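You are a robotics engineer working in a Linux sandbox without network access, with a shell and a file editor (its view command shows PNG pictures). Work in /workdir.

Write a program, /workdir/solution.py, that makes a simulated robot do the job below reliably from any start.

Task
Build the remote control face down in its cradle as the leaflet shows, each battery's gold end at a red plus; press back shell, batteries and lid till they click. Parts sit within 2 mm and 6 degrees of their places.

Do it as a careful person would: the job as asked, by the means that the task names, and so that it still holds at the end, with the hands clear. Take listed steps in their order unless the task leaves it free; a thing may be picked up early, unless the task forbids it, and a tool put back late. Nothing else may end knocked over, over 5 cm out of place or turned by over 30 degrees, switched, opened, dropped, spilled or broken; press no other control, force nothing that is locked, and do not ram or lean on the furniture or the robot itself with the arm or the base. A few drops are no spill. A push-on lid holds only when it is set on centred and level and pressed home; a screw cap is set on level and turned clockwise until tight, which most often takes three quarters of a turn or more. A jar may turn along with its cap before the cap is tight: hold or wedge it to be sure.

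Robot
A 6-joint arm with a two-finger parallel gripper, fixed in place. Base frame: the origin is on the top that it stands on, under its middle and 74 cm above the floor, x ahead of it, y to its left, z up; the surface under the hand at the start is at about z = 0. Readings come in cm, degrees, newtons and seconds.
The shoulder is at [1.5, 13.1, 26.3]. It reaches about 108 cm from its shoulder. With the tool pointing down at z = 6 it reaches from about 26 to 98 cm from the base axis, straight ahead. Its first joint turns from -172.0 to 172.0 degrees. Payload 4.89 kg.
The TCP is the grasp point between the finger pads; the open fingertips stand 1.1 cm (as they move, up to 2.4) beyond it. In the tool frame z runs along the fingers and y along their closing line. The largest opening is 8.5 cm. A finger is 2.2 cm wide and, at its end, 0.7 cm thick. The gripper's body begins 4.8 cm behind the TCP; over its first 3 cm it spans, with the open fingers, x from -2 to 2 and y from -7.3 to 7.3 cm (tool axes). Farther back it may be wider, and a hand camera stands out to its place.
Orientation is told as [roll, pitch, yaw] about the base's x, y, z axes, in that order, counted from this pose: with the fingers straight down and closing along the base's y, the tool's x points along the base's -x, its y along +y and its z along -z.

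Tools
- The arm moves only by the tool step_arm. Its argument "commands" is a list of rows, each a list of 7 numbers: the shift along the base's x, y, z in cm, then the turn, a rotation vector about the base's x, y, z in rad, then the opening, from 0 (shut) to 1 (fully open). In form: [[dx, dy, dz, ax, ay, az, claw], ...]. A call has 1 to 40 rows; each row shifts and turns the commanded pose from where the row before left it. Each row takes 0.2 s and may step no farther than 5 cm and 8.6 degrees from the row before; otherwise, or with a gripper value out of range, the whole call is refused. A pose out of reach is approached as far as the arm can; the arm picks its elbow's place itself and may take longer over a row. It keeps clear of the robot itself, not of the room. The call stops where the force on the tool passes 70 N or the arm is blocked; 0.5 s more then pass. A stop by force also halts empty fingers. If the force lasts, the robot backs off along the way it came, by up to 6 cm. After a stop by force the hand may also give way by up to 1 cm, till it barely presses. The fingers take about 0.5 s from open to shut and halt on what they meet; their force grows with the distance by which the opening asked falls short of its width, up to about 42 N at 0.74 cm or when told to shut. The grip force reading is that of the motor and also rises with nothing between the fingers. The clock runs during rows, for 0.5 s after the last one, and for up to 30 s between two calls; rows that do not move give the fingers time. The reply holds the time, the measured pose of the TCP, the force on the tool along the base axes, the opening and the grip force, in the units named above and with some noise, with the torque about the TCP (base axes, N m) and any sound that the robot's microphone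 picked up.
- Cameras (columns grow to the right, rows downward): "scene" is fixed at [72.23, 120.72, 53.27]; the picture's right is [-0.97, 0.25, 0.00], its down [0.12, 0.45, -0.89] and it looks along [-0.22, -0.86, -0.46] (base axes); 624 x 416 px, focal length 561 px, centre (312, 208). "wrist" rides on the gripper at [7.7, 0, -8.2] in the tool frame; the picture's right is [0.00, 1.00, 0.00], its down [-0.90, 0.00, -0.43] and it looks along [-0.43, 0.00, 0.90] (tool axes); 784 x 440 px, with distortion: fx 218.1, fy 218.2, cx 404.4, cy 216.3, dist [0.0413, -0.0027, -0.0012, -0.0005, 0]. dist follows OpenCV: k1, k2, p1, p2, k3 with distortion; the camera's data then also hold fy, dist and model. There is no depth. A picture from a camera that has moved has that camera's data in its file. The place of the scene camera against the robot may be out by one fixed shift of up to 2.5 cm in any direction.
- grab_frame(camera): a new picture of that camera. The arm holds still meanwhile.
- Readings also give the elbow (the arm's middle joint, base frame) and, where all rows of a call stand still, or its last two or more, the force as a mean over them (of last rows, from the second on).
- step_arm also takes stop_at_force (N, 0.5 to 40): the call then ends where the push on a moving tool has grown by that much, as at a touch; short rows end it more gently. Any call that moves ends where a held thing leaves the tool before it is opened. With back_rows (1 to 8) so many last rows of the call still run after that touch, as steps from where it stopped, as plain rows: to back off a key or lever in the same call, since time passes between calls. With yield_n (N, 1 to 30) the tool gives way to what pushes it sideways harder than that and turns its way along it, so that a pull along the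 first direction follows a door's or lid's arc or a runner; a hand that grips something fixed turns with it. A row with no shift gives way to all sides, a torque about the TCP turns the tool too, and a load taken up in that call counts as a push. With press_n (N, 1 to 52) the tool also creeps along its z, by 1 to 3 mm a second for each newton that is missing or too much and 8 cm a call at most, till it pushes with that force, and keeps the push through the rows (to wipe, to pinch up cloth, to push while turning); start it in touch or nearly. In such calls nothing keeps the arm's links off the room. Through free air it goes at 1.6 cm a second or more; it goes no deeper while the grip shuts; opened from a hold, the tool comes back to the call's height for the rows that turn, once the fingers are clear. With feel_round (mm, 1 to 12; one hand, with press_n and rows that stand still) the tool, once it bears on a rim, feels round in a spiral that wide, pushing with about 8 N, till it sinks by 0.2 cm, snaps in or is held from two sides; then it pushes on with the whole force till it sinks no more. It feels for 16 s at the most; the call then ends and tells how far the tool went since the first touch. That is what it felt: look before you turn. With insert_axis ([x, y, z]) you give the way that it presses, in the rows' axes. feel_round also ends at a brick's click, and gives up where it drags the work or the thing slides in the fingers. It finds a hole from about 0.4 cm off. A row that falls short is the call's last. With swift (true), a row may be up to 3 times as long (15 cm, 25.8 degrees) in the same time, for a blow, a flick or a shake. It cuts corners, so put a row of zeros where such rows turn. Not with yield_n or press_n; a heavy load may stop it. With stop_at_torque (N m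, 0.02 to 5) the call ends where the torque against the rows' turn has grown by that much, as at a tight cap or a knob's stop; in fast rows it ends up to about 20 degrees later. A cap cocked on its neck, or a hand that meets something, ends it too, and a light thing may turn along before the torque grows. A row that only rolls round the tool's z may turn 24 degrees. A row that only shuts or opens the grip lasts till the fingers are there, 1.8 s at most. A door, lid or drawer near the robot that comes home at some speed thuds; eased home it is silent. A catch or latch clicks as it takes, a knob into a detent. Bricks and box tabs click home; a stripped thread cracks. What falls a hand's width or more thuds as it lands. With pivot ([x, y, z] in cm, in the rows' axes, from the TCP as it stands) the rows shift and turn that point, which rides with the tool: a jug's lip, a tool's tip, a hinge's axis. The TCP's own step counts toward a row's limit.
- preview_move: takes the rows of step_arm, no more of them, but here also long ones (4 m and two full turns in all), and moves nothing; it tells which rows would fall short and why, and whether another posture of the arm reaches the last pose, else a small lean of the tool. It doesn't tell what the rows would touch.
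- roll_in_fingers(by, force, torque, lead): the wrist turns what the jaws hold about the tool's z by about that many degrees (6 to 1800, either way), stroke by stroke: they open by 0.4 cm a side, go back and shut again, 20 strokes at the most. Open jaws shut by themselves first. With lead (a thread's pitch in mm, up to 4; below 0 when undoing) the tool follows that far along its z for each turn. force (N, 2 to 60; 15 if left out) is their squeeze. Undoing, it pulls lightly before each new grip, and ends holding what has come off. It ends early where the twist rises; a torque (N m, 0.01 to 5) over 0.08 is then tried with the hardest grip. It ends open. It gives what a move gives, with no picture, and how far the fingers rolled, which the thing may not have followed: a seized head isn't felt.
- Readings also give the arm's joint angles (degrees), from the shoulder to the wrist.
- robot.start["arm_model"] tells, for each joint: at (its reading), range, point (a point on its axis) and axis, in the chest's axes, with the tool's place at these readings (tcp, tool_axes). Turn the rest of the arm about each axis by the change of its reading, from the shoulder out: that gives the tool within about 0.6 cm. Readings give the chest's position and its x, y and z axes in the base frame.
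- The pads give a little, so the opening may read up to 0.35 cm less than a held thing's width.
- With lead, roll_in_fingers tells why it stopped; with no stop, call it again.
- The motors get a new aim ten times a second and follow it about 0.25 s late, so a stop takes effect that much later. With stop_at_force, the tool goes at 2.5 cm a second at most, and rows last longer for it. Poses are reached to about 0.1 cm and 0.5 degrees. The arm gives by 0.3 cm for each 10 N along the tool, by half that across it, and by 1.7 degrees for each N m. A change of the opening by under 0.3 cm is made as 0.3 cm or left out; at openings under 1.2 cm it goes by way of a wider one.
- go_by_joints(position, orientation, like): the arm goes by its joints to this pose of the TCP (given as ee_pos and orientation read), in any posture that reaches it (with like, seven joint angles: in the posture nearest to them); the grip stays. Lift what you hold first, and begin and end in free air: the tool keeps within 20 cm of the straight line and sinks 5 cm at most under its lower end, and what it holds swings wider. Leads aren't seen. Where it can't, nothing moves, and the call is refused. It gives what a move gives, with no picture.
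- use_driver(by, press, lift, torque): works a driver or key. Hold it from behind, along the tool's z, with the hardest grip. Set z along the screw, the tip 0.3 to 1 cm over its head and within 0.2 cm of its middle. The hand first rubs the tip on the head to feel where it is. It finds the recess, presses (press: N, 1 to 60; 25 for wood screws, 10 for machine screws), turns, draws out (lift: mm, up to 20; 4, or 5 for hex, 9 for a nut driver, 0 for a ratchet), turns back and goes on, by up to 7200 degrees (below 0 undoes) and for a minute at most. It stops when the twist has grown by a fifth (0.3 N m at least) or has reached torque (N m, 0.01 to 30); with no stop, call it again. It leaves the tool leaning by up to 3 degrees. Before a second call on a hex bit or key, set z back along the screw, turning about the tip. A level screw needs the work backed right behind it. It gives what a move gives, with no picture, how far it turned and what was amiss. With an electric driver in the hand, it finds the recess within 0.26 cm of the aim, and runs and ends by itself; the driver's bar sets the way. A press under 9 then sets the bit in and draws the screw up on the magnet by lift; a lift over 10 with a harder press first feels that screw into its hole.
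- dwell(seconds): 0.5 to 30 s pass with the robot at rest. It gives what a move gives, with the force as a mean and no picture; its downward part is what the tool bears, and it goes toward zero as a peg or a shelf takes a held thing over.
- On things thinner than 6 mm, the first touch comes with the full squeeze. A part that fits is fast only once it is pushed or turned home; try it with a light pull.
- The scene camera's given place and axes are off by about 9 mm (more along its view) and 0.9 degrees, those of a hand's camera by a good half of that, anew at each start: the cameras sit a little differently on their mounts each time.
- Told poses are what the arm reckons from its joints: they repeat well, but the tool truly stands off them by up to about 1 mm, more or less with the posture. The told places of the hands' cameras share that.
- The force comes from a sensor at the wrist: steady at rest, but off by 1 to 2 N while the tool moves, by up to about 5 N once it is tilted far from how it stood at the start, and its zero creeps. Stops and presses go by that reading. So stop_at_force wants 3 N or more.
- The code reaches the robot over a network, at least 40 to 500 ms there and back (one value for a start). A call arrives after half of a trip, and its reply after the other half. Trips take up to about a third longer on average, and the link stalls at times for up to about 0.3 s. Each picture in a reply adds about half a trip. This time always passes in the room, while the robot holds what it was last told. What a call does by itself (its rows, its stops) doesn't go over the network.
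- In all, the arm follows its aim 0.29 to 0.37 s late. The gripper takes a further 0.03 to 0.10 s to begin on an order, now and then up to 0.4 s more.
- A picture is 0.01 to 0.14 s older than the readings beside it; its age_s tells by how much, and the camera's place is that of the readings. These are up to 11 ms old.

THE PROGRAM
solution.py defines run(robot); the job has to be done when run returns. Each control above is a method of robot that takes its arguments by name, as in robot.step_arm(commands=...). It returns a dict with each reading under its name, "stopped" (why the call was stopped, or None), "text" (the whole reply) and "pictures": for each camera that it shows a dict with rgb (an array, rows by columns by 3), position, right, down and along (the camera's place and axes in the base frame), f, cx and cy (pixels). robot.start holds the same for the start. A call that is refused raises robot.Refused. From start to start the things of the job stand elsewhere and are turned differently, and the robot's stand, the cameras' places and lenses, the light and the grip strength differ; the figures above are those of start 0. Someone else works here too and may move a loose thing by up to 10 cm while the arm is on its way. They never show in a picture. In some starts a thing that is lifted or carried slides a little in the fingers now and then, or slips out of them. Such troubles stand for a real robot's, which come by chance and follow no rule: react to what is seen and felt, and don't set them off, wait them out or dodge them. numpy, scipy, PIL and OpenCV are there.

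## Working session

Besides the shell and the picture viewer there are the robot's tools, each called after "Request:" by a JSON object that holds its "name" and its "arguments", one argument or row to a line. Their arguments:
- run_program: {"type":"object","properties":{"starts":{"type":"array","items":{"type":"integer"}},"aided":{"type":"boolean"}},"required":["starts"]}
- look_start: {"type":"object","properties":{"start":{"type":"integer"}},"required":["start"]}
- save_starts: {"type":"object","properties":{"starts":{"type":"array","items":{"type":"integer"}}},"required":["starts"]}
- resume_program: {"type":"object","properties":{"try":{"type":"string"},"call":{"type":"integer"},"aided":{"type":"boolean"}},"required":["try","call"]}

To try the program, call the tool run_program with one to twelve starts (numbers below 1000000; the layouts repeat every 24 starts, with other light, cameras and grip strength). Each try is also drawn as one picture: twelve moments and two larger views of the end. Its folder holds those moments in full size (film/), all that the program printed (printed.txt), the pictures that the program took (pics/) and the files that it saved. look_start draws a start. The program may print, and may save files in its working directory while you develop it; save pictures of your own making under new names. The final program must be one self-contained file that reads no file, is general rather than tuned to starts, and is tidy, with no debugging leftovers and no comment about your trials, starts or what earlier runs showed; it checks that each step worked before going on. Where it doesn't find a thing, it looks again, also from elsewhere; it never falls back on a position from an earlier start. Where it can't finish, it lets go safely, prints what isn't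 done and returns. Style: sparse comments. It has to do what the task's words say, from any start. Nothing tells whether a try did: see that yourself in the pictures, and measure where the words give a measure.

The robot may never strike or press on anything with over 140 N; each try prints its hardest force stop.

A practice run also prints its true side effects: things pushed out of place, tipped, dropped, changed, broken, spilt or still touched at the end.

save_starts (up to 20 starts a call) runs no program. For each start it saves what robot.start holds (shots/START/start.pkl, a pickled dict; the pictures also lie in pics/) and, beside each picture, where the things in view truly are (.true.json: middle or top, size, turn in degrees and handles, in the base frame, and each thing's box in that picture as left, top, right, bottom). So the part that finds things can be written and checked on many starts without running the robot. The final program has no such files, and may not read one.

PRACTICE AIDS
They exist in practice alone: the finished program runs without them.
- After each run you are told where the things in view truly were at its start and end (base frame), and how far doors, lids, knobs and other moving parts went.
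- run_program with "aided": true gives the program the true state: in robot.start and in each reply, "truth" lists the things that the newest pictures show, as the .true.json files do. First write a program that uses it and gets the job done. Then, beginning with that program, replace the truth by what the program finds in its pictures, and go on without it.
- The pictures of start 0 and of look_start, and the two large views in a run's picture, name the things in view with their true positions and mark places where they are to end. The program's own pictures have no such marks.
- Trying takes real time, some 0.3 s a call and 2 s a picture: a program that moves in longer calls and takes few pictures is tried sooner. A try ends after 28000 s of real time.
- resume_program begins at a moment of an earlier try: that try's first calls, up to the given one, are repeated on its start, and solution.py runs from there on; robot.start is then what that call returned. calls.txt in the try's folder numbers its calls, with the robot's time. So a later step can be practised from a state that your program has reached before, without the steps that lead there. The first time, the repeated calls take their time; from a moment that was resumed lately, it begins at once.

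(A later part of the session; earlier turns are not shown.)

View /workdir/tmp/a.png

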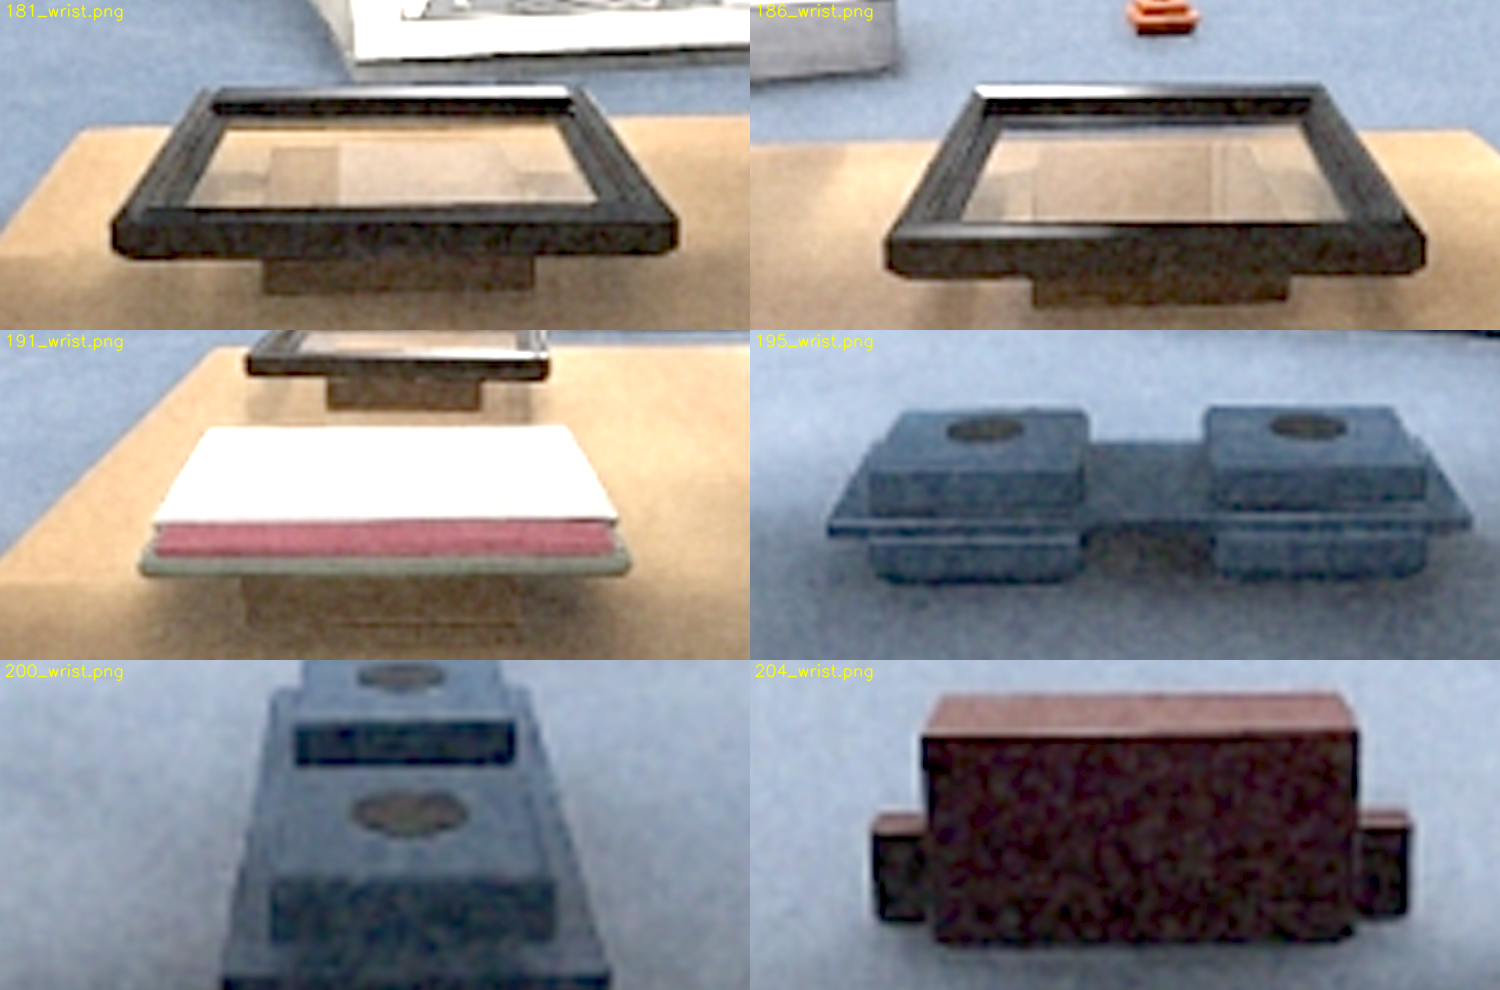

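```bash
cd /workdir; ls; ls src dev runs tmp | head -100; cat src/a_base.py src/b_shape.py
```

```text
dev
pics
runs
shots
solution.py
src
start0
tmp
dev:
__pycache__
ba.py
ba2.py
basic.py
fing.py
meas.py
models0.py
pfit.py
view.py

runs:
002_start1
004_start0
006_start216
007_start216
008_start216
009_start216

src:
a_base.py
b_shape.py
d_fit.py

tmp:
M.npy
a.png
b.png
cal10.npy
cal14.npy
cal6.npy
cams10.pkl
cams14.pkl
cams6.pkl
o1
o2
par_back.pkl
par_batt.pkl
par_cradle.pkl
par_disp.pkl
par_frame.pkl
par_front.pkl
par_ir.pkl
par_lid.pkl
par_mat.pkl
par_pcb.pkl
par_power.pkl
par_rocker.pkl
s0.png
s1.png
s2.png
s3.png
sA.png
sB.png
w0.png
w1.png
w2.png
w3.png
"""Builds the remote control in its cradle. Lengths in cm, poses as 4x4 matrices."""
import cv2
import numpy as np
from scipy.spatial.transform import Rotation

UP = np.array([0.0, 0.0, 1.0])


def turn(axis, degrees):
    return Rotation.from_euler(axis, degrees, degrees=True).as_matrix()


def pose(p=(0, 0, 0), R=np.eye(3)):
    T = np.eye(4)
    T[:3, :3], T[:3, 3] = R, p
    return T


def flat(x, y, z, yaw=0.0):
    return pose((x, y, z), turn('z', yaw))


def inv(T):
    return pose(-T[:3, :3].T @ T[:3, 3], T[:3, :3].T)


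def apply(T, points):
    return np.asarray(points, float) @ T[:3, :3].T + T[:3, 3]


def nudged(T, twist):
    """T after a small shift and turn given in its own axes."""
    return T @ pose(twist[:3], Rotation.from_rotvec(twist[3:]).as_matrix())


def twist_of(T):
    return np.r_[T[:3, 3], Rotation.from_matrix(T[:3, :3]).as_rotvec()]


def adjoint(T):
    R, p = T[:3, :3], T[:3, 3]
    return np.block([[R, np.cross(p, R.T).T], [np.zeros((3, 3)), R]])


def yaw_of(T):
    return np.degrees(np.arctan2(T[1, 0] - T[0, 1], T[0, 0] + T[1, 1]))


def tilt_of(T):
    return np.degrees(np.arccos(np.clip(T[2, 2], -1, 1)))


def gap(A, B):
    """Distance and angle between two poses."""
    t = twist_of(inv(A) @ B)
    return np.linalg.norm(t[:3]), np.degrees(np.linalg.norm(t[3:]))


def wrap(degrees):
    return (degrees + 180) % 360 - 180


def unit(v):
    return np.asarray(v, float) / np.linalg.norm(v)
from a_base import *  # dev


# ---------------------------------------------------------------- shapes

def rect(w, h, x=0.0, y=0.0, r=0.0):
    if not r:
        return np.array([(-w, -h), (w, -h), (w, h), (-w, h)]) / 2 + (x, y)
    a = np.radians((np.arange(4)[:, None] * 90 + np.linspace(180, 270, 5)).ravel())
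    return np.repeat(rect(w - 2 * r, h - 2 * r, x, y), 5, 0) + r * np.c_[np.cos(a), np.sin(a)]


def disc(r, x=0.0, y=0.0, n=16):
    a = np.arange(n) * 2 * np.pi / n
    return r * np.c_[np.cos(a), np.sin(a)] + (x, y)


class Shape:
    """A body as flat faces; faces that look alike share a tone, and each tone has a paint."""

    def __init__(self):
        self.faces, self.paints = [], []

    def tone(self, paint):
        self.paints.append(paint)
        return len(self.paints) - 1

    def face(self, loops, tone, T):
        self.faces.append(([apply(T, loop) for loop in loops], tone))

    def prism(self, ring, z0, z1, paint, holes=(), top=None, T=np.eye(4)):
        lower = [np.c_[q, np.full(len(q), z0)] for q in [ring] + [h[::-1] for h in holes]]
        upper = [np.c_[q, np.full(len(q), z1)] for q in [ring if top is None else top] + [h[::-1] for h in holes]]
        self.face(upper, self.tone(paint), T)
        self.face([q[::-1] for q in lower], self.tone(paint), T)
        for a, b in zip(lower, upper):
            for i in range(len(a)):
                if i == 0 or unit(a[i] - a[i - 1]) @ unit(a[i - 1] - a[i - 2]) < 0.8:
                    tone = self.tone(paint)
                self.face([[a[i - 1], a[i], b[i], b[i - 1]]], tone, T)
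        return self

    def box(self, w, h, x, y, z0, z1, paint, bevel=0.0):
        self.prism(rect(w, h, x, y), z0, z1 - bevel, paint)
        if bevel:
            self.prism(rect(w, h, x, y), z1 - bevel, z1, paint, top=rect(w - 2 * bevel, h - 2 * bevel, x, y))
        return self

    def mark(self, ring, z, paint):
        self.face([np.c_[ring, np.full(len(ring), z + 0.003)]], self.tone(paint), np.eye(4))
        return self

    def done(self):
        loops = [(i, q) for i, (qs, _) in enumerate(self.faces) for q in qs]
        self.a = np.vstack([q for _, q in loops])
        self.b = np.vstack([np.roll(q, -1, 0) for _, q in loops])
        self.owner = np.concatenate([np.full(len(q), i) for i, q in loops])
        self.normal = np.array([unit(np.cross(qs[0], np.roll(qs[0], -1, 0)).sum(0)) for qs, _ in self.faces])
        self.anchor = np.array([qs[0][0] for qs, _ in self.faces])
        self.tones = np.array([t for _, t in self.faces])
        self.low, self.high = self.a.min(0), self.a.max(0)
        self.corners = np.array([(x, y, z) for x in (0, 1) for y in (0, 1) for z in (0, 1)]) \
            * (self.high - self.low) + self.low
        self.middle = (self.low + self.high) / 2
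        return self


def spread(first, count):
    """Runs of consecutive integers, and the run that each belongs to."""
    run = np.repeat(np.arange(len(count)), count)
    return np.arange(len(run)) + (first - np.cumsum(count) + count)[run], run


def render(bodies, f, centre, size):
    """Tone (0 for none, counted on through the bodies) and nearness per pixel for (shape, pose in the lens) pairs."""
    w, h = size
    best, base = np.zeros(w * h, np.int64), 1
    for shape, T in bodies:
        a, b, n = apply(T, shape.a), apply(T, shape.b), shape.normal @ T[:3, :3].T
        d = (n * apply(T, shape.anchor)).sum(1)
        shown = (d < -1e-6) & (np.bincount(shape.owner, a[:, 2] < 0.5) == 0)
        keep = shown[shape.owner]
        a, b, face = f * a[keep, :2] / a[keep, 2:] + centre, f * b[keep, :2] / b[keep, 2:] + centre, shape.owner[keep]
        rows = np.clip(np.ceil(np.sort(np.c_[a[:, 1], b[:, 1]])), 0, h).astype(int)
        y, e = spread(rows[:, 0], rows[:, 1] - rows[:, 0])
        x = a[e, 0] + (y - a[e, 1]) * (b[e, 0] - a[e, 0]) / (b[e, 1] - a[e, 1])
        x = np.clip(np.ceil(x), 0, w).astype(int)
        order = np.argsort((face[e] * h + y) * (w + 1) + x)
        x, y, face = x[order].reshape(-1, 2), y[order][::2], face[e][order][::2]
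        plane = n[face] / d[face, None] * 2.0 ** 30
        start = (plane[:, 1] * (y - centre[1]) - plane[:, 0] * centre[0]) / f + plane[:, 2]
        x, s = spread(x[:, 0], x[:, 1] - x[:, 0])
        near = (start[s] + (plane[:, 0] / f)[s] * x).astype(np.int64)
        np.maximum.at(best, (y * w)[s] + x, near << 14 | (shape.tones[face] + base)[s])
        base += len(shape.paints)
    best = best.reshape(h, w)
    return best & 16383, (best >> 14).astype(np.float32) / 2.0 ** 30
```

```bash
cd /workdir; cat src/d_fit.py; cat dev/models0.py
```

```text
from b_shape import *  # dev


# ---------------------------------------------------------------- fitting shapes to pictures

def blur(image, sigma):
    return cv2.GaussianBlur(image, (0, 0), sigma, borderType=cv2.BORDER_REPLICATE)


def total(image):
    return image[..., 0] + image[..., 1] + image[..., 2]


class Eye:
    """The hand camera's lens, and the correction of its told place."""

    def __init__(self, picture):
        self.f = np.array([picture['f'], picture.get('fy', picture['f'])])
        self.centre = np.array([picture['cx'], picture['cy']])
        self.dist = picture.get('dist', np.zeros(5))
        self.fix = np.eye(4)
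        self.softness = 0.9

    def pixels(self, x, y):
        k1, k2, p1, p2, k3 = (float(k) for k in self.dist)
        r = np.minimum(x * x + y * y, 9)
        g = 1 + r * (k1 + r * (k2 + r * k3))
        return (self.centre[0] + self.f[0] * (x * g + 2 * p1 * x * y + p2 * (r + 2 * x * x)),
                self.centre[1] + self.f[1] * (y * g + p1 * (r + 2 * y * y) + 2 * p2 * x * y))


class View:
    """A picture, with what of the hand stands in it."""

    def __init__(self, eye, picture, tool=None, hand=()):
        self.eye, self.rgb, self.tool, self.hand = eye, picture['rgb'], tool, list(hand)
        axes = np.c_[picture['right'], picture['down'], picture['along']]
        self.told = pose(picture['position'], Rotation.from_matrix(axes).as_matrix())

    @property
    def lens(self):
        return self.told @ self.eye.fix

    def project(self, points):
        q = apply(inv(self.lens), points)
        z = np.maximum(q[..., 2], 1e-3)
        return self.eye.pixels(q[..., 0] / z, q[..., 1] / z)

    def sample(self, u, v, soften=0.0):
        image = self.rgb.astype(np.float32)
        u, v = u.astype(np.float32), v.astype(np.float32)
        h, w = image.shape[:2]
        return (cv2.remap(blur(image, soften) if soften else image, u, v, cv2.INTER_CUBIC, None, cv2.BORDER_REPLICATE),
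                (u > 1) & (v > 1) & (u < w - 2) & (v < h - 2))


class Patch:
    """The undistorted part of a view round some points, at a given zoom."""

    def __init__(self, view, points, zoom, margin=14):
        eye = view.eye
        self.view, self.f = view, eye.f[0] * zoom
        q = apply(inv(view.lens), points)
        q = np.clip(q[:, :2] / np.maximum(q[:, 2:], 0.5), (-1.8, -1.0), (1.7, 1.0)) * self.f
        self.centre = margin - q.min(0)
        self.size = tuple(int(n) for n in np.ptp(q, axis=0) + 2 * margin)
        self.x, self.y = np.meshgrid(*[(np.arange(n) - c) / self.f for n, c in zip(self.size, self.centre)])
        soften = max(0.5, 0.9 / zoom)
        self.sigma = zoom * np.hypot(soften, eye.softness)
        self.image, self.valid = view.sample(*eye.pixels(self.x, self.y), soften)
        if view.hand:
            self.valid &= self.draw(view.hand)[0] == 0
        self.reach = np.ones((2 * int(1.7 * self.sigma) + 1,) * 2, np.uint8)
        self.inner = cv2.erode(self.valid.astype(np.uint8), self.reach) > 0

    def draw(self, bodies):
        back = inv(self.view.lens)
        return render([(s, back @ T) for s, T in bodies], self.f, self.centre, self.size)

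    def colours(self, tone):
        """The colour that each tone has, locally, in the picture."""
        h, w = tone.shape
        cell = int(3 * self.sigma) + 1
        rows, columns = h // cell + 1, w // cell + 1
        rank = np.cumsum(np.bincount(tone.ravel()) > 0) - 1
        count = rank[-1] + 1
        key = ((rank[tone] * rows + (np.arange(h) // cell)[:, None]) * columns + np.arange(w) // cell).ravel()
        edge = np.zeros((h, w), np.float32)
        edge[1:-1, 1:-1] = (tone[1:-1, 2:] != tone[1:-1, :-2]) | (tone[2:, 1:-1] != tone[:-2, 1:-1])
        weight = self.valid * np.exp(-5 * self.sigma * blur(edge, self.sigma)) + 1e-9

        def local(values):
            sums = np.bincount(key, values.ravel(), count * rows * columns).astype(np.float32)
            sums = sums.reshape(count, rows, columns)
            wide = cv2.sepFilter2D(sums.reshape(-1, columns), -1, np.float32([0.4, 1, 0.4]), np.float32([1]))
            wide = wide.reshape(sums.shape)
            out = wide + 1e-4 * sums.sum((1, 2), keepdims=True)
            out[:, 1:] += 0.4 * wide[:, :-1]
            out[:, :-1] += 0.4 * wide[:, 1:]
            return out.ravel()

        norm = local(weight) + 1e-12
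        means = np.stack([local(weight * self.image[..., c]) / norm for c in range(3)], -1)
        return means[key].reshape(h, w, 3)

    def compare(self, bodies):
        """Draws the bodies in the picture's own colours; gives the slopes and weights for moving the first."""
        tone, near = self.draw(bodies)
        mine = (tone > 0) & (tone <= len(bodies[0][0].paints))
        paint = self.colours(tone)
        front = cv2.dilate(near, self.reach)
        own = cv2.dilate(near * mine, self.reach)
        dx, dy = np.zeros_like(paint), np.zeros_like(paint)
        dx[:, 1:-1] = (paint[:, 2:] - paint[:, :-2]) * (tone[:, 2:] != tone[:, :-2])[..., None]
        dy[1:-1] = (paint[2:] - paint[:-2]) * (tone[2:] != tone[:-2])[..., None]
        dx, dy = blur(dx, self.sigma) / 2, blur(dy, self.sigma) / 2
        steep = total(dx * dx + dy * dy) * self.sigma ** 2
        rest = self.image - blur(paint, self.sigma)
        dx, dy, rest = (q - cv2.blur(q, (2 * int(3 * self.sigma) + 1,) * 2) for q in (dx, dy, rest))
        noise = blur(total(rest * rest), 1.5 * self.sigma)
        weight = 1 / (6 + noise + 0.12 * blur(steep, 1.5 * self.sigma)) / self.sigma ** 2
        use = self.inner & (own > 0) & (own > 0.998 * front) & (steep > 0.3)
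        self.tone, self.mine, self.paint = tone, mine, paint
        return use, own[use], dx[use], dy[use], rest[use], weight[use]

    def equations(self, bodies):
        """Normal equations for a small twist of the first body, in the lens's axes."""
        use, near, dx, dy, rest, weight = self.compare(bodies)
        x, y, zero = self.x[use], self.y[use], np.zeros(len(near))
        du = self.f * np.c_[near, zero, -x * near, -x * y, 1 + x * x, -y]
        dv = self.f * np.c_[zero, near, -y * near, -1 - y * y, x * y, x]
        xx, xy, yy = (weight * total(q) for q in (dx * dx, dx * dy, dy * dy))
        H = du.T @ (xx[:, None] * du + xy[:, None] * dv) + dv.T @ (xy[:, None] * du + yy[:, None] * dv)
        g = du.T @ (weight * total(dx * rest)) + dv.T @ (weight * total(dy * rest))
        return H, -g


def refine(shape, T, views, others=(), zooms=(0.5, 1, 2), slack=(1, 1, 1, 0.5, 0.5, 0.5), prior=None, rounds=5):
    """Moves the shape till its edges lie on those in the views. slack: how far it may stray from prior, own axes."""
    prior = T if prior is None else prior
    hold = np.diag(1 / np.square(slack))
    for zoom in zooms:
        patches = [Patch(v, apply(T, shape.corners), zoom) for v in views]
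        for _ in range(rounds):
            H, g = hold.copy(), -hold @ twist_of(inv(prior) @ T)
            for patch in patches:
                A = adjoint(inv(patch.view.lens) @ T)
                h, b = patch.equations([(shape, T), *others])
                H, g = H + A.T @ h @ A, g + A.T @ b
            step = np.linalg.solve(H, g) * 1.3
            moved = nudged(T, step)
            far = np.abs(apply(moved, shape.corners) - apply(T, shape.corners)).max()
            T = moved
            if far < 0.012 / zoom:
                break
    return T
import sys; sys.path.insert(0,'/workdir/src')
from d_fit import *
from types import SimpleNamespace as NS
G={}
def model(**par):
    def deco(f):
        G[f.__name__]=(f,par); return f
    return deco
def build(name,**over):
    f,p=G[name]; return f(NS(**{**p,**over})).done()
@model(W=5.5,L=16.2,r=.8,t=.2,H=1.,fl=.16,kw=1.4,kl=1.3,px=1.77,py=1.95,ky=-.02,ww=3.55,wl=3.2,wy=5.,qx=1.85,qy=-3.2,qr=.25,qh=.7,pr=.13,ph=1.2,gap=2.4,
       sx=2.35,sw=.25,sl=2.2,sy=5.,sh=.55,by=2.93,bw=.1,bl=3.8,bh=.26,ax=1.9,aw=.8,al=.3,ay=7.2,ah=.65,cx=1.35,cw=.3,cl=.3,cy=7.45,ch=.65)
def front(p):
    s=Shape(); o=rect(p.W,p.L,r=p.r); i=rect(p.W-2*p.t,p.L-2*p.t,r=p.r-p.t)
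    s.prism(o,0,p.fl,'shell',holes=[rect(p.kw,p.kl,a*p.px,p.ky+b*p.py) for a in(-1,0,1) for b in(-1,0,1)]+[rect(p.ww,p.wl,0,p.wy)])
    g=p.gap/2; o=np.roll(o,5,0); i=np.roll(i,5,0)
    s.prism(np.vstack([[(-g,p.L/2)],o,[(g,p.L/2),(g,p.L/2-p.t)],i[::-1],[(-g,p.L/2-p.t)]]),p.fl,p.H,'shell')
    for k in(-1,1):
        s.prism(disc(p.qr,k*p.qx,p.qy),p.fl,p.qh,'shell').prism(disc(p.pr,k*p.qx,p.qy),p.qh,p.ph,'shell',top=disc(p.pr*.6,k*p.qx,p.qy))
        s.box(p.sw,p.sl,k*p.sx,p.sy,p.fl,p.sh,'shell',.08).box(p.aw,p.al,k*p.ax,p.ay,p.fl,p.ah,'shell',.08).box(p.cw,p.cl,k*p.cx,p.cy,p.fl,p.ch,'shell',.08)
    return s.box(p.bl,p.bw,0,p.by,p.fl,p.bh,'shell')
@model(W=8.1,L=19.4,H=1.2,pw=5.4,pl=4.8,py=5.5,ph=1.6,gx=3.2,gy=6.1,gw=.8,gl=2.,gh=2.2,b=.25,ey=8.55,ew=3.2,el=.8,sx=3.2,sy=8.85,sr=.33,sh=1.3,a0=-1.1,a1=-.1,a2=1.1,aw=.4,ah=1.1)
def cradle(p):
    s=Shape().box(p.W,p.L,0,0,0,p.H,'cradle')
    s.mark(np.array([(-p.aw,p.a0),(p.aw,p.a0),(p.aw,p.a1),(p.ah,p.a1),(0,p.a2),(-p.ah,p.a1),(-p.aw,p.a1)]),p.H,'yellow')
    for k in(-1,1):
        s.box(p.pw,p.pl,0,k*p.py,p.H,p.ph,'cradle').box(p.ew,p.el,0,k*p.ey,p.H,p.gh,'cradle',p.b)
        for j in(-1,1): s.box(p.gw,p.gl,j*p.gx,k*p.gy,p.H,p.gh,'cradle',p.b).prism(disc(p.sr,j*p.sx,k*p.sy),p.H,p.sh,'steel')
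    return s
def keys(p,spots,outline,paint):
    s=Shape().prism(outline,p.c,p.c+p.t,paint)
    for x,y in spots: s.box(p.cw,p.cl,x,y,0,p.c,paint).box(p.pw,p.pl,x,y,p.c+p.t,p.h,paint).mark(disc(p.r,x,y),p.h,'black')
    return s
K=dict(c=.45,t=.08,cw=1.25,cl=1.15,pw=1.05,pl=1.25,h=.8,r=.25)
@model(**K,W=1.4,L=1.7)
def power(p): return keys(p,[(0,0)],rect(p.W,p.L),'orange')
@model(**K,W=1.4,L=3.7,py=1.95)
def rocker(p): return keys(p,[(0,-p.py/2),(0,p.py/2)],rect(p.W,p.L),'navy')
@model(**K,W=5.0,L=5.6,px=1.77,py=1.95,a=.87,b=.97,d=.97)
def mat(p):
    w,l=p.W/2,p.L/2
    return keys(p,[(a*p.px,b*p.py) for a,b in((0,1),(0,0),(1,0),(-1,-1),(0,-1),(1,-1))],np.array([(-w,-l),(w,-l),(w,p.b),(p.a,p.b),(p.a,l),(-p.a,l),(-p.a,-p.d),(-w,-p.d)]),'grey')
@model(W=2.35,L=.8,H=1.2,tw=2.9,tl=.25,t0=0.01,t1=.7,ty=0.)
def ir(p): return Shape().box(p.W,p.L,0,0,0,p.H,'ruby').box(p.tw,p.tl,0,p.ty,p.t0,p.t1,'ruby')
@model(W=4.4,L=4.,H=.4,iw=4.05,il=3.65,f=.12,ww=3.5,wl=3.1)
def frame(p): return Shape().prism(rect(p.W,p.L),0,p.f,'black',holes=[rect(p.ww,p.wl)]).prism(rect(p.W,p.L),p.f,p.H,'black',holes=[rect(p.iw,p.il)])
@model(W=3.9,L=3.5,h=.15,H=.3,l=2.95,sw=3.6,sl=.45,sy=-1.48,sh=.25)
def disp(p): return Shape().box(p.W,p.L,0,0,0,p.h,'glass').box(p.W,p.l,0,p.L/2-p.l/2,p.h,p.H,'white').box(p.sw,p.sl,0,p.sy,p.h,p.sh,'pink')
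@model(W=3.1,L=5.4,H=.16,a=.5,y0=-1.,y1=0.)
def lid(p): return Shape().box(p.W,p.L,0,0,0,p.H,'shell').mark(np.array([(-p.a,p.y0),(p.a,p.y0),(0,p.y1)]),p.H,'slate')
@model(W=4.6,L=10.8,H=.14,hx=1.85,hy=-5.05,hr=.2,br=.6,by=-.35,bx=0.,bh=1.,cw=1.4,cy=1.85,cx=0.,ch=.3,kx=-1.6,ky=-2.6,kr=.25,kh=.8,lr=.25,l0=4.7,l1=5.5)
def pcb(p):
    s=Shape().prism(rect(p.W,p.L,r=.15),0,p.H,'green',holes=[disc(p.hr,k*p.hx,p.hy) for k in(-1,1)])
    s.prism(disc(p.br,p.bx,p.by),p.H,p.bh,'black').box(p.cw,p.cw,p.cx,p.cy,p.H,p.ch,'black').prism(disc(p.kr,p.kx,p.ky),p.H,p.kh,'navy')
    return s.prism(disc(p.lr,0,-p.H-p.lr),p.l0,p.l1,'grey',T=pose(R=turn('x',-90)))
@model(r=.52,y0=-2.2,y1=1.,y2=2.12,y3=2.22,nr=.18)
def batt(p):
    T=pose(R=turn('x',-90))
    return Shape().prism(disc(p.r),p.y0,p.y1,'black',T=T).prism(disc(p.r),p.y1,p.y2,'gold',T=T).prism(disc(p.nr),p.y2,p.y3,'steel',T=T)
@model(W=5.5,L=16.2,r=.8,H=1.6,z0=.0,by=-4.45,rw=3.2,rl=5.55,rz=1.42,bw=2.55,bl=4.85,fz=.3,dw=.25,dl=3.3,dz=.85,mx=.7,my=1.45,ma=.7,mb=.16)
def back(p):
    s=Shape(); o=rect(p.W,p.L,r=p.r)
    s.prism(o,p.rz,p.H,'shell',holes=[rect(p.rw,p.rl,0,p.by)]).prism(o,p.fz,p.rz,'shell',holes=[rect(p.bw,p.bl,0,p.by)]).prism(o,p.z0,p.fz,'shell')
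    s.box(p.dw,p.dl,0,p.by,p.fz,p.dz,'shell')
    for k in(-1,1):
        s.mark(rect(p.ma,p.mb,k*p.mx,p.by+k*p.my),p.fz,'red').mark(rect(p.mb,p.ma,k*p.mx,p.by+k*p.my),p.fz,'red'); s.faces[-1]=(s.faces[-1][0],s.faces[-2][1])
        s.mark(rect(p.ma,p.mb,-k*p.mx,p.by+k*p.my),p.fz,'black')
    return s
```

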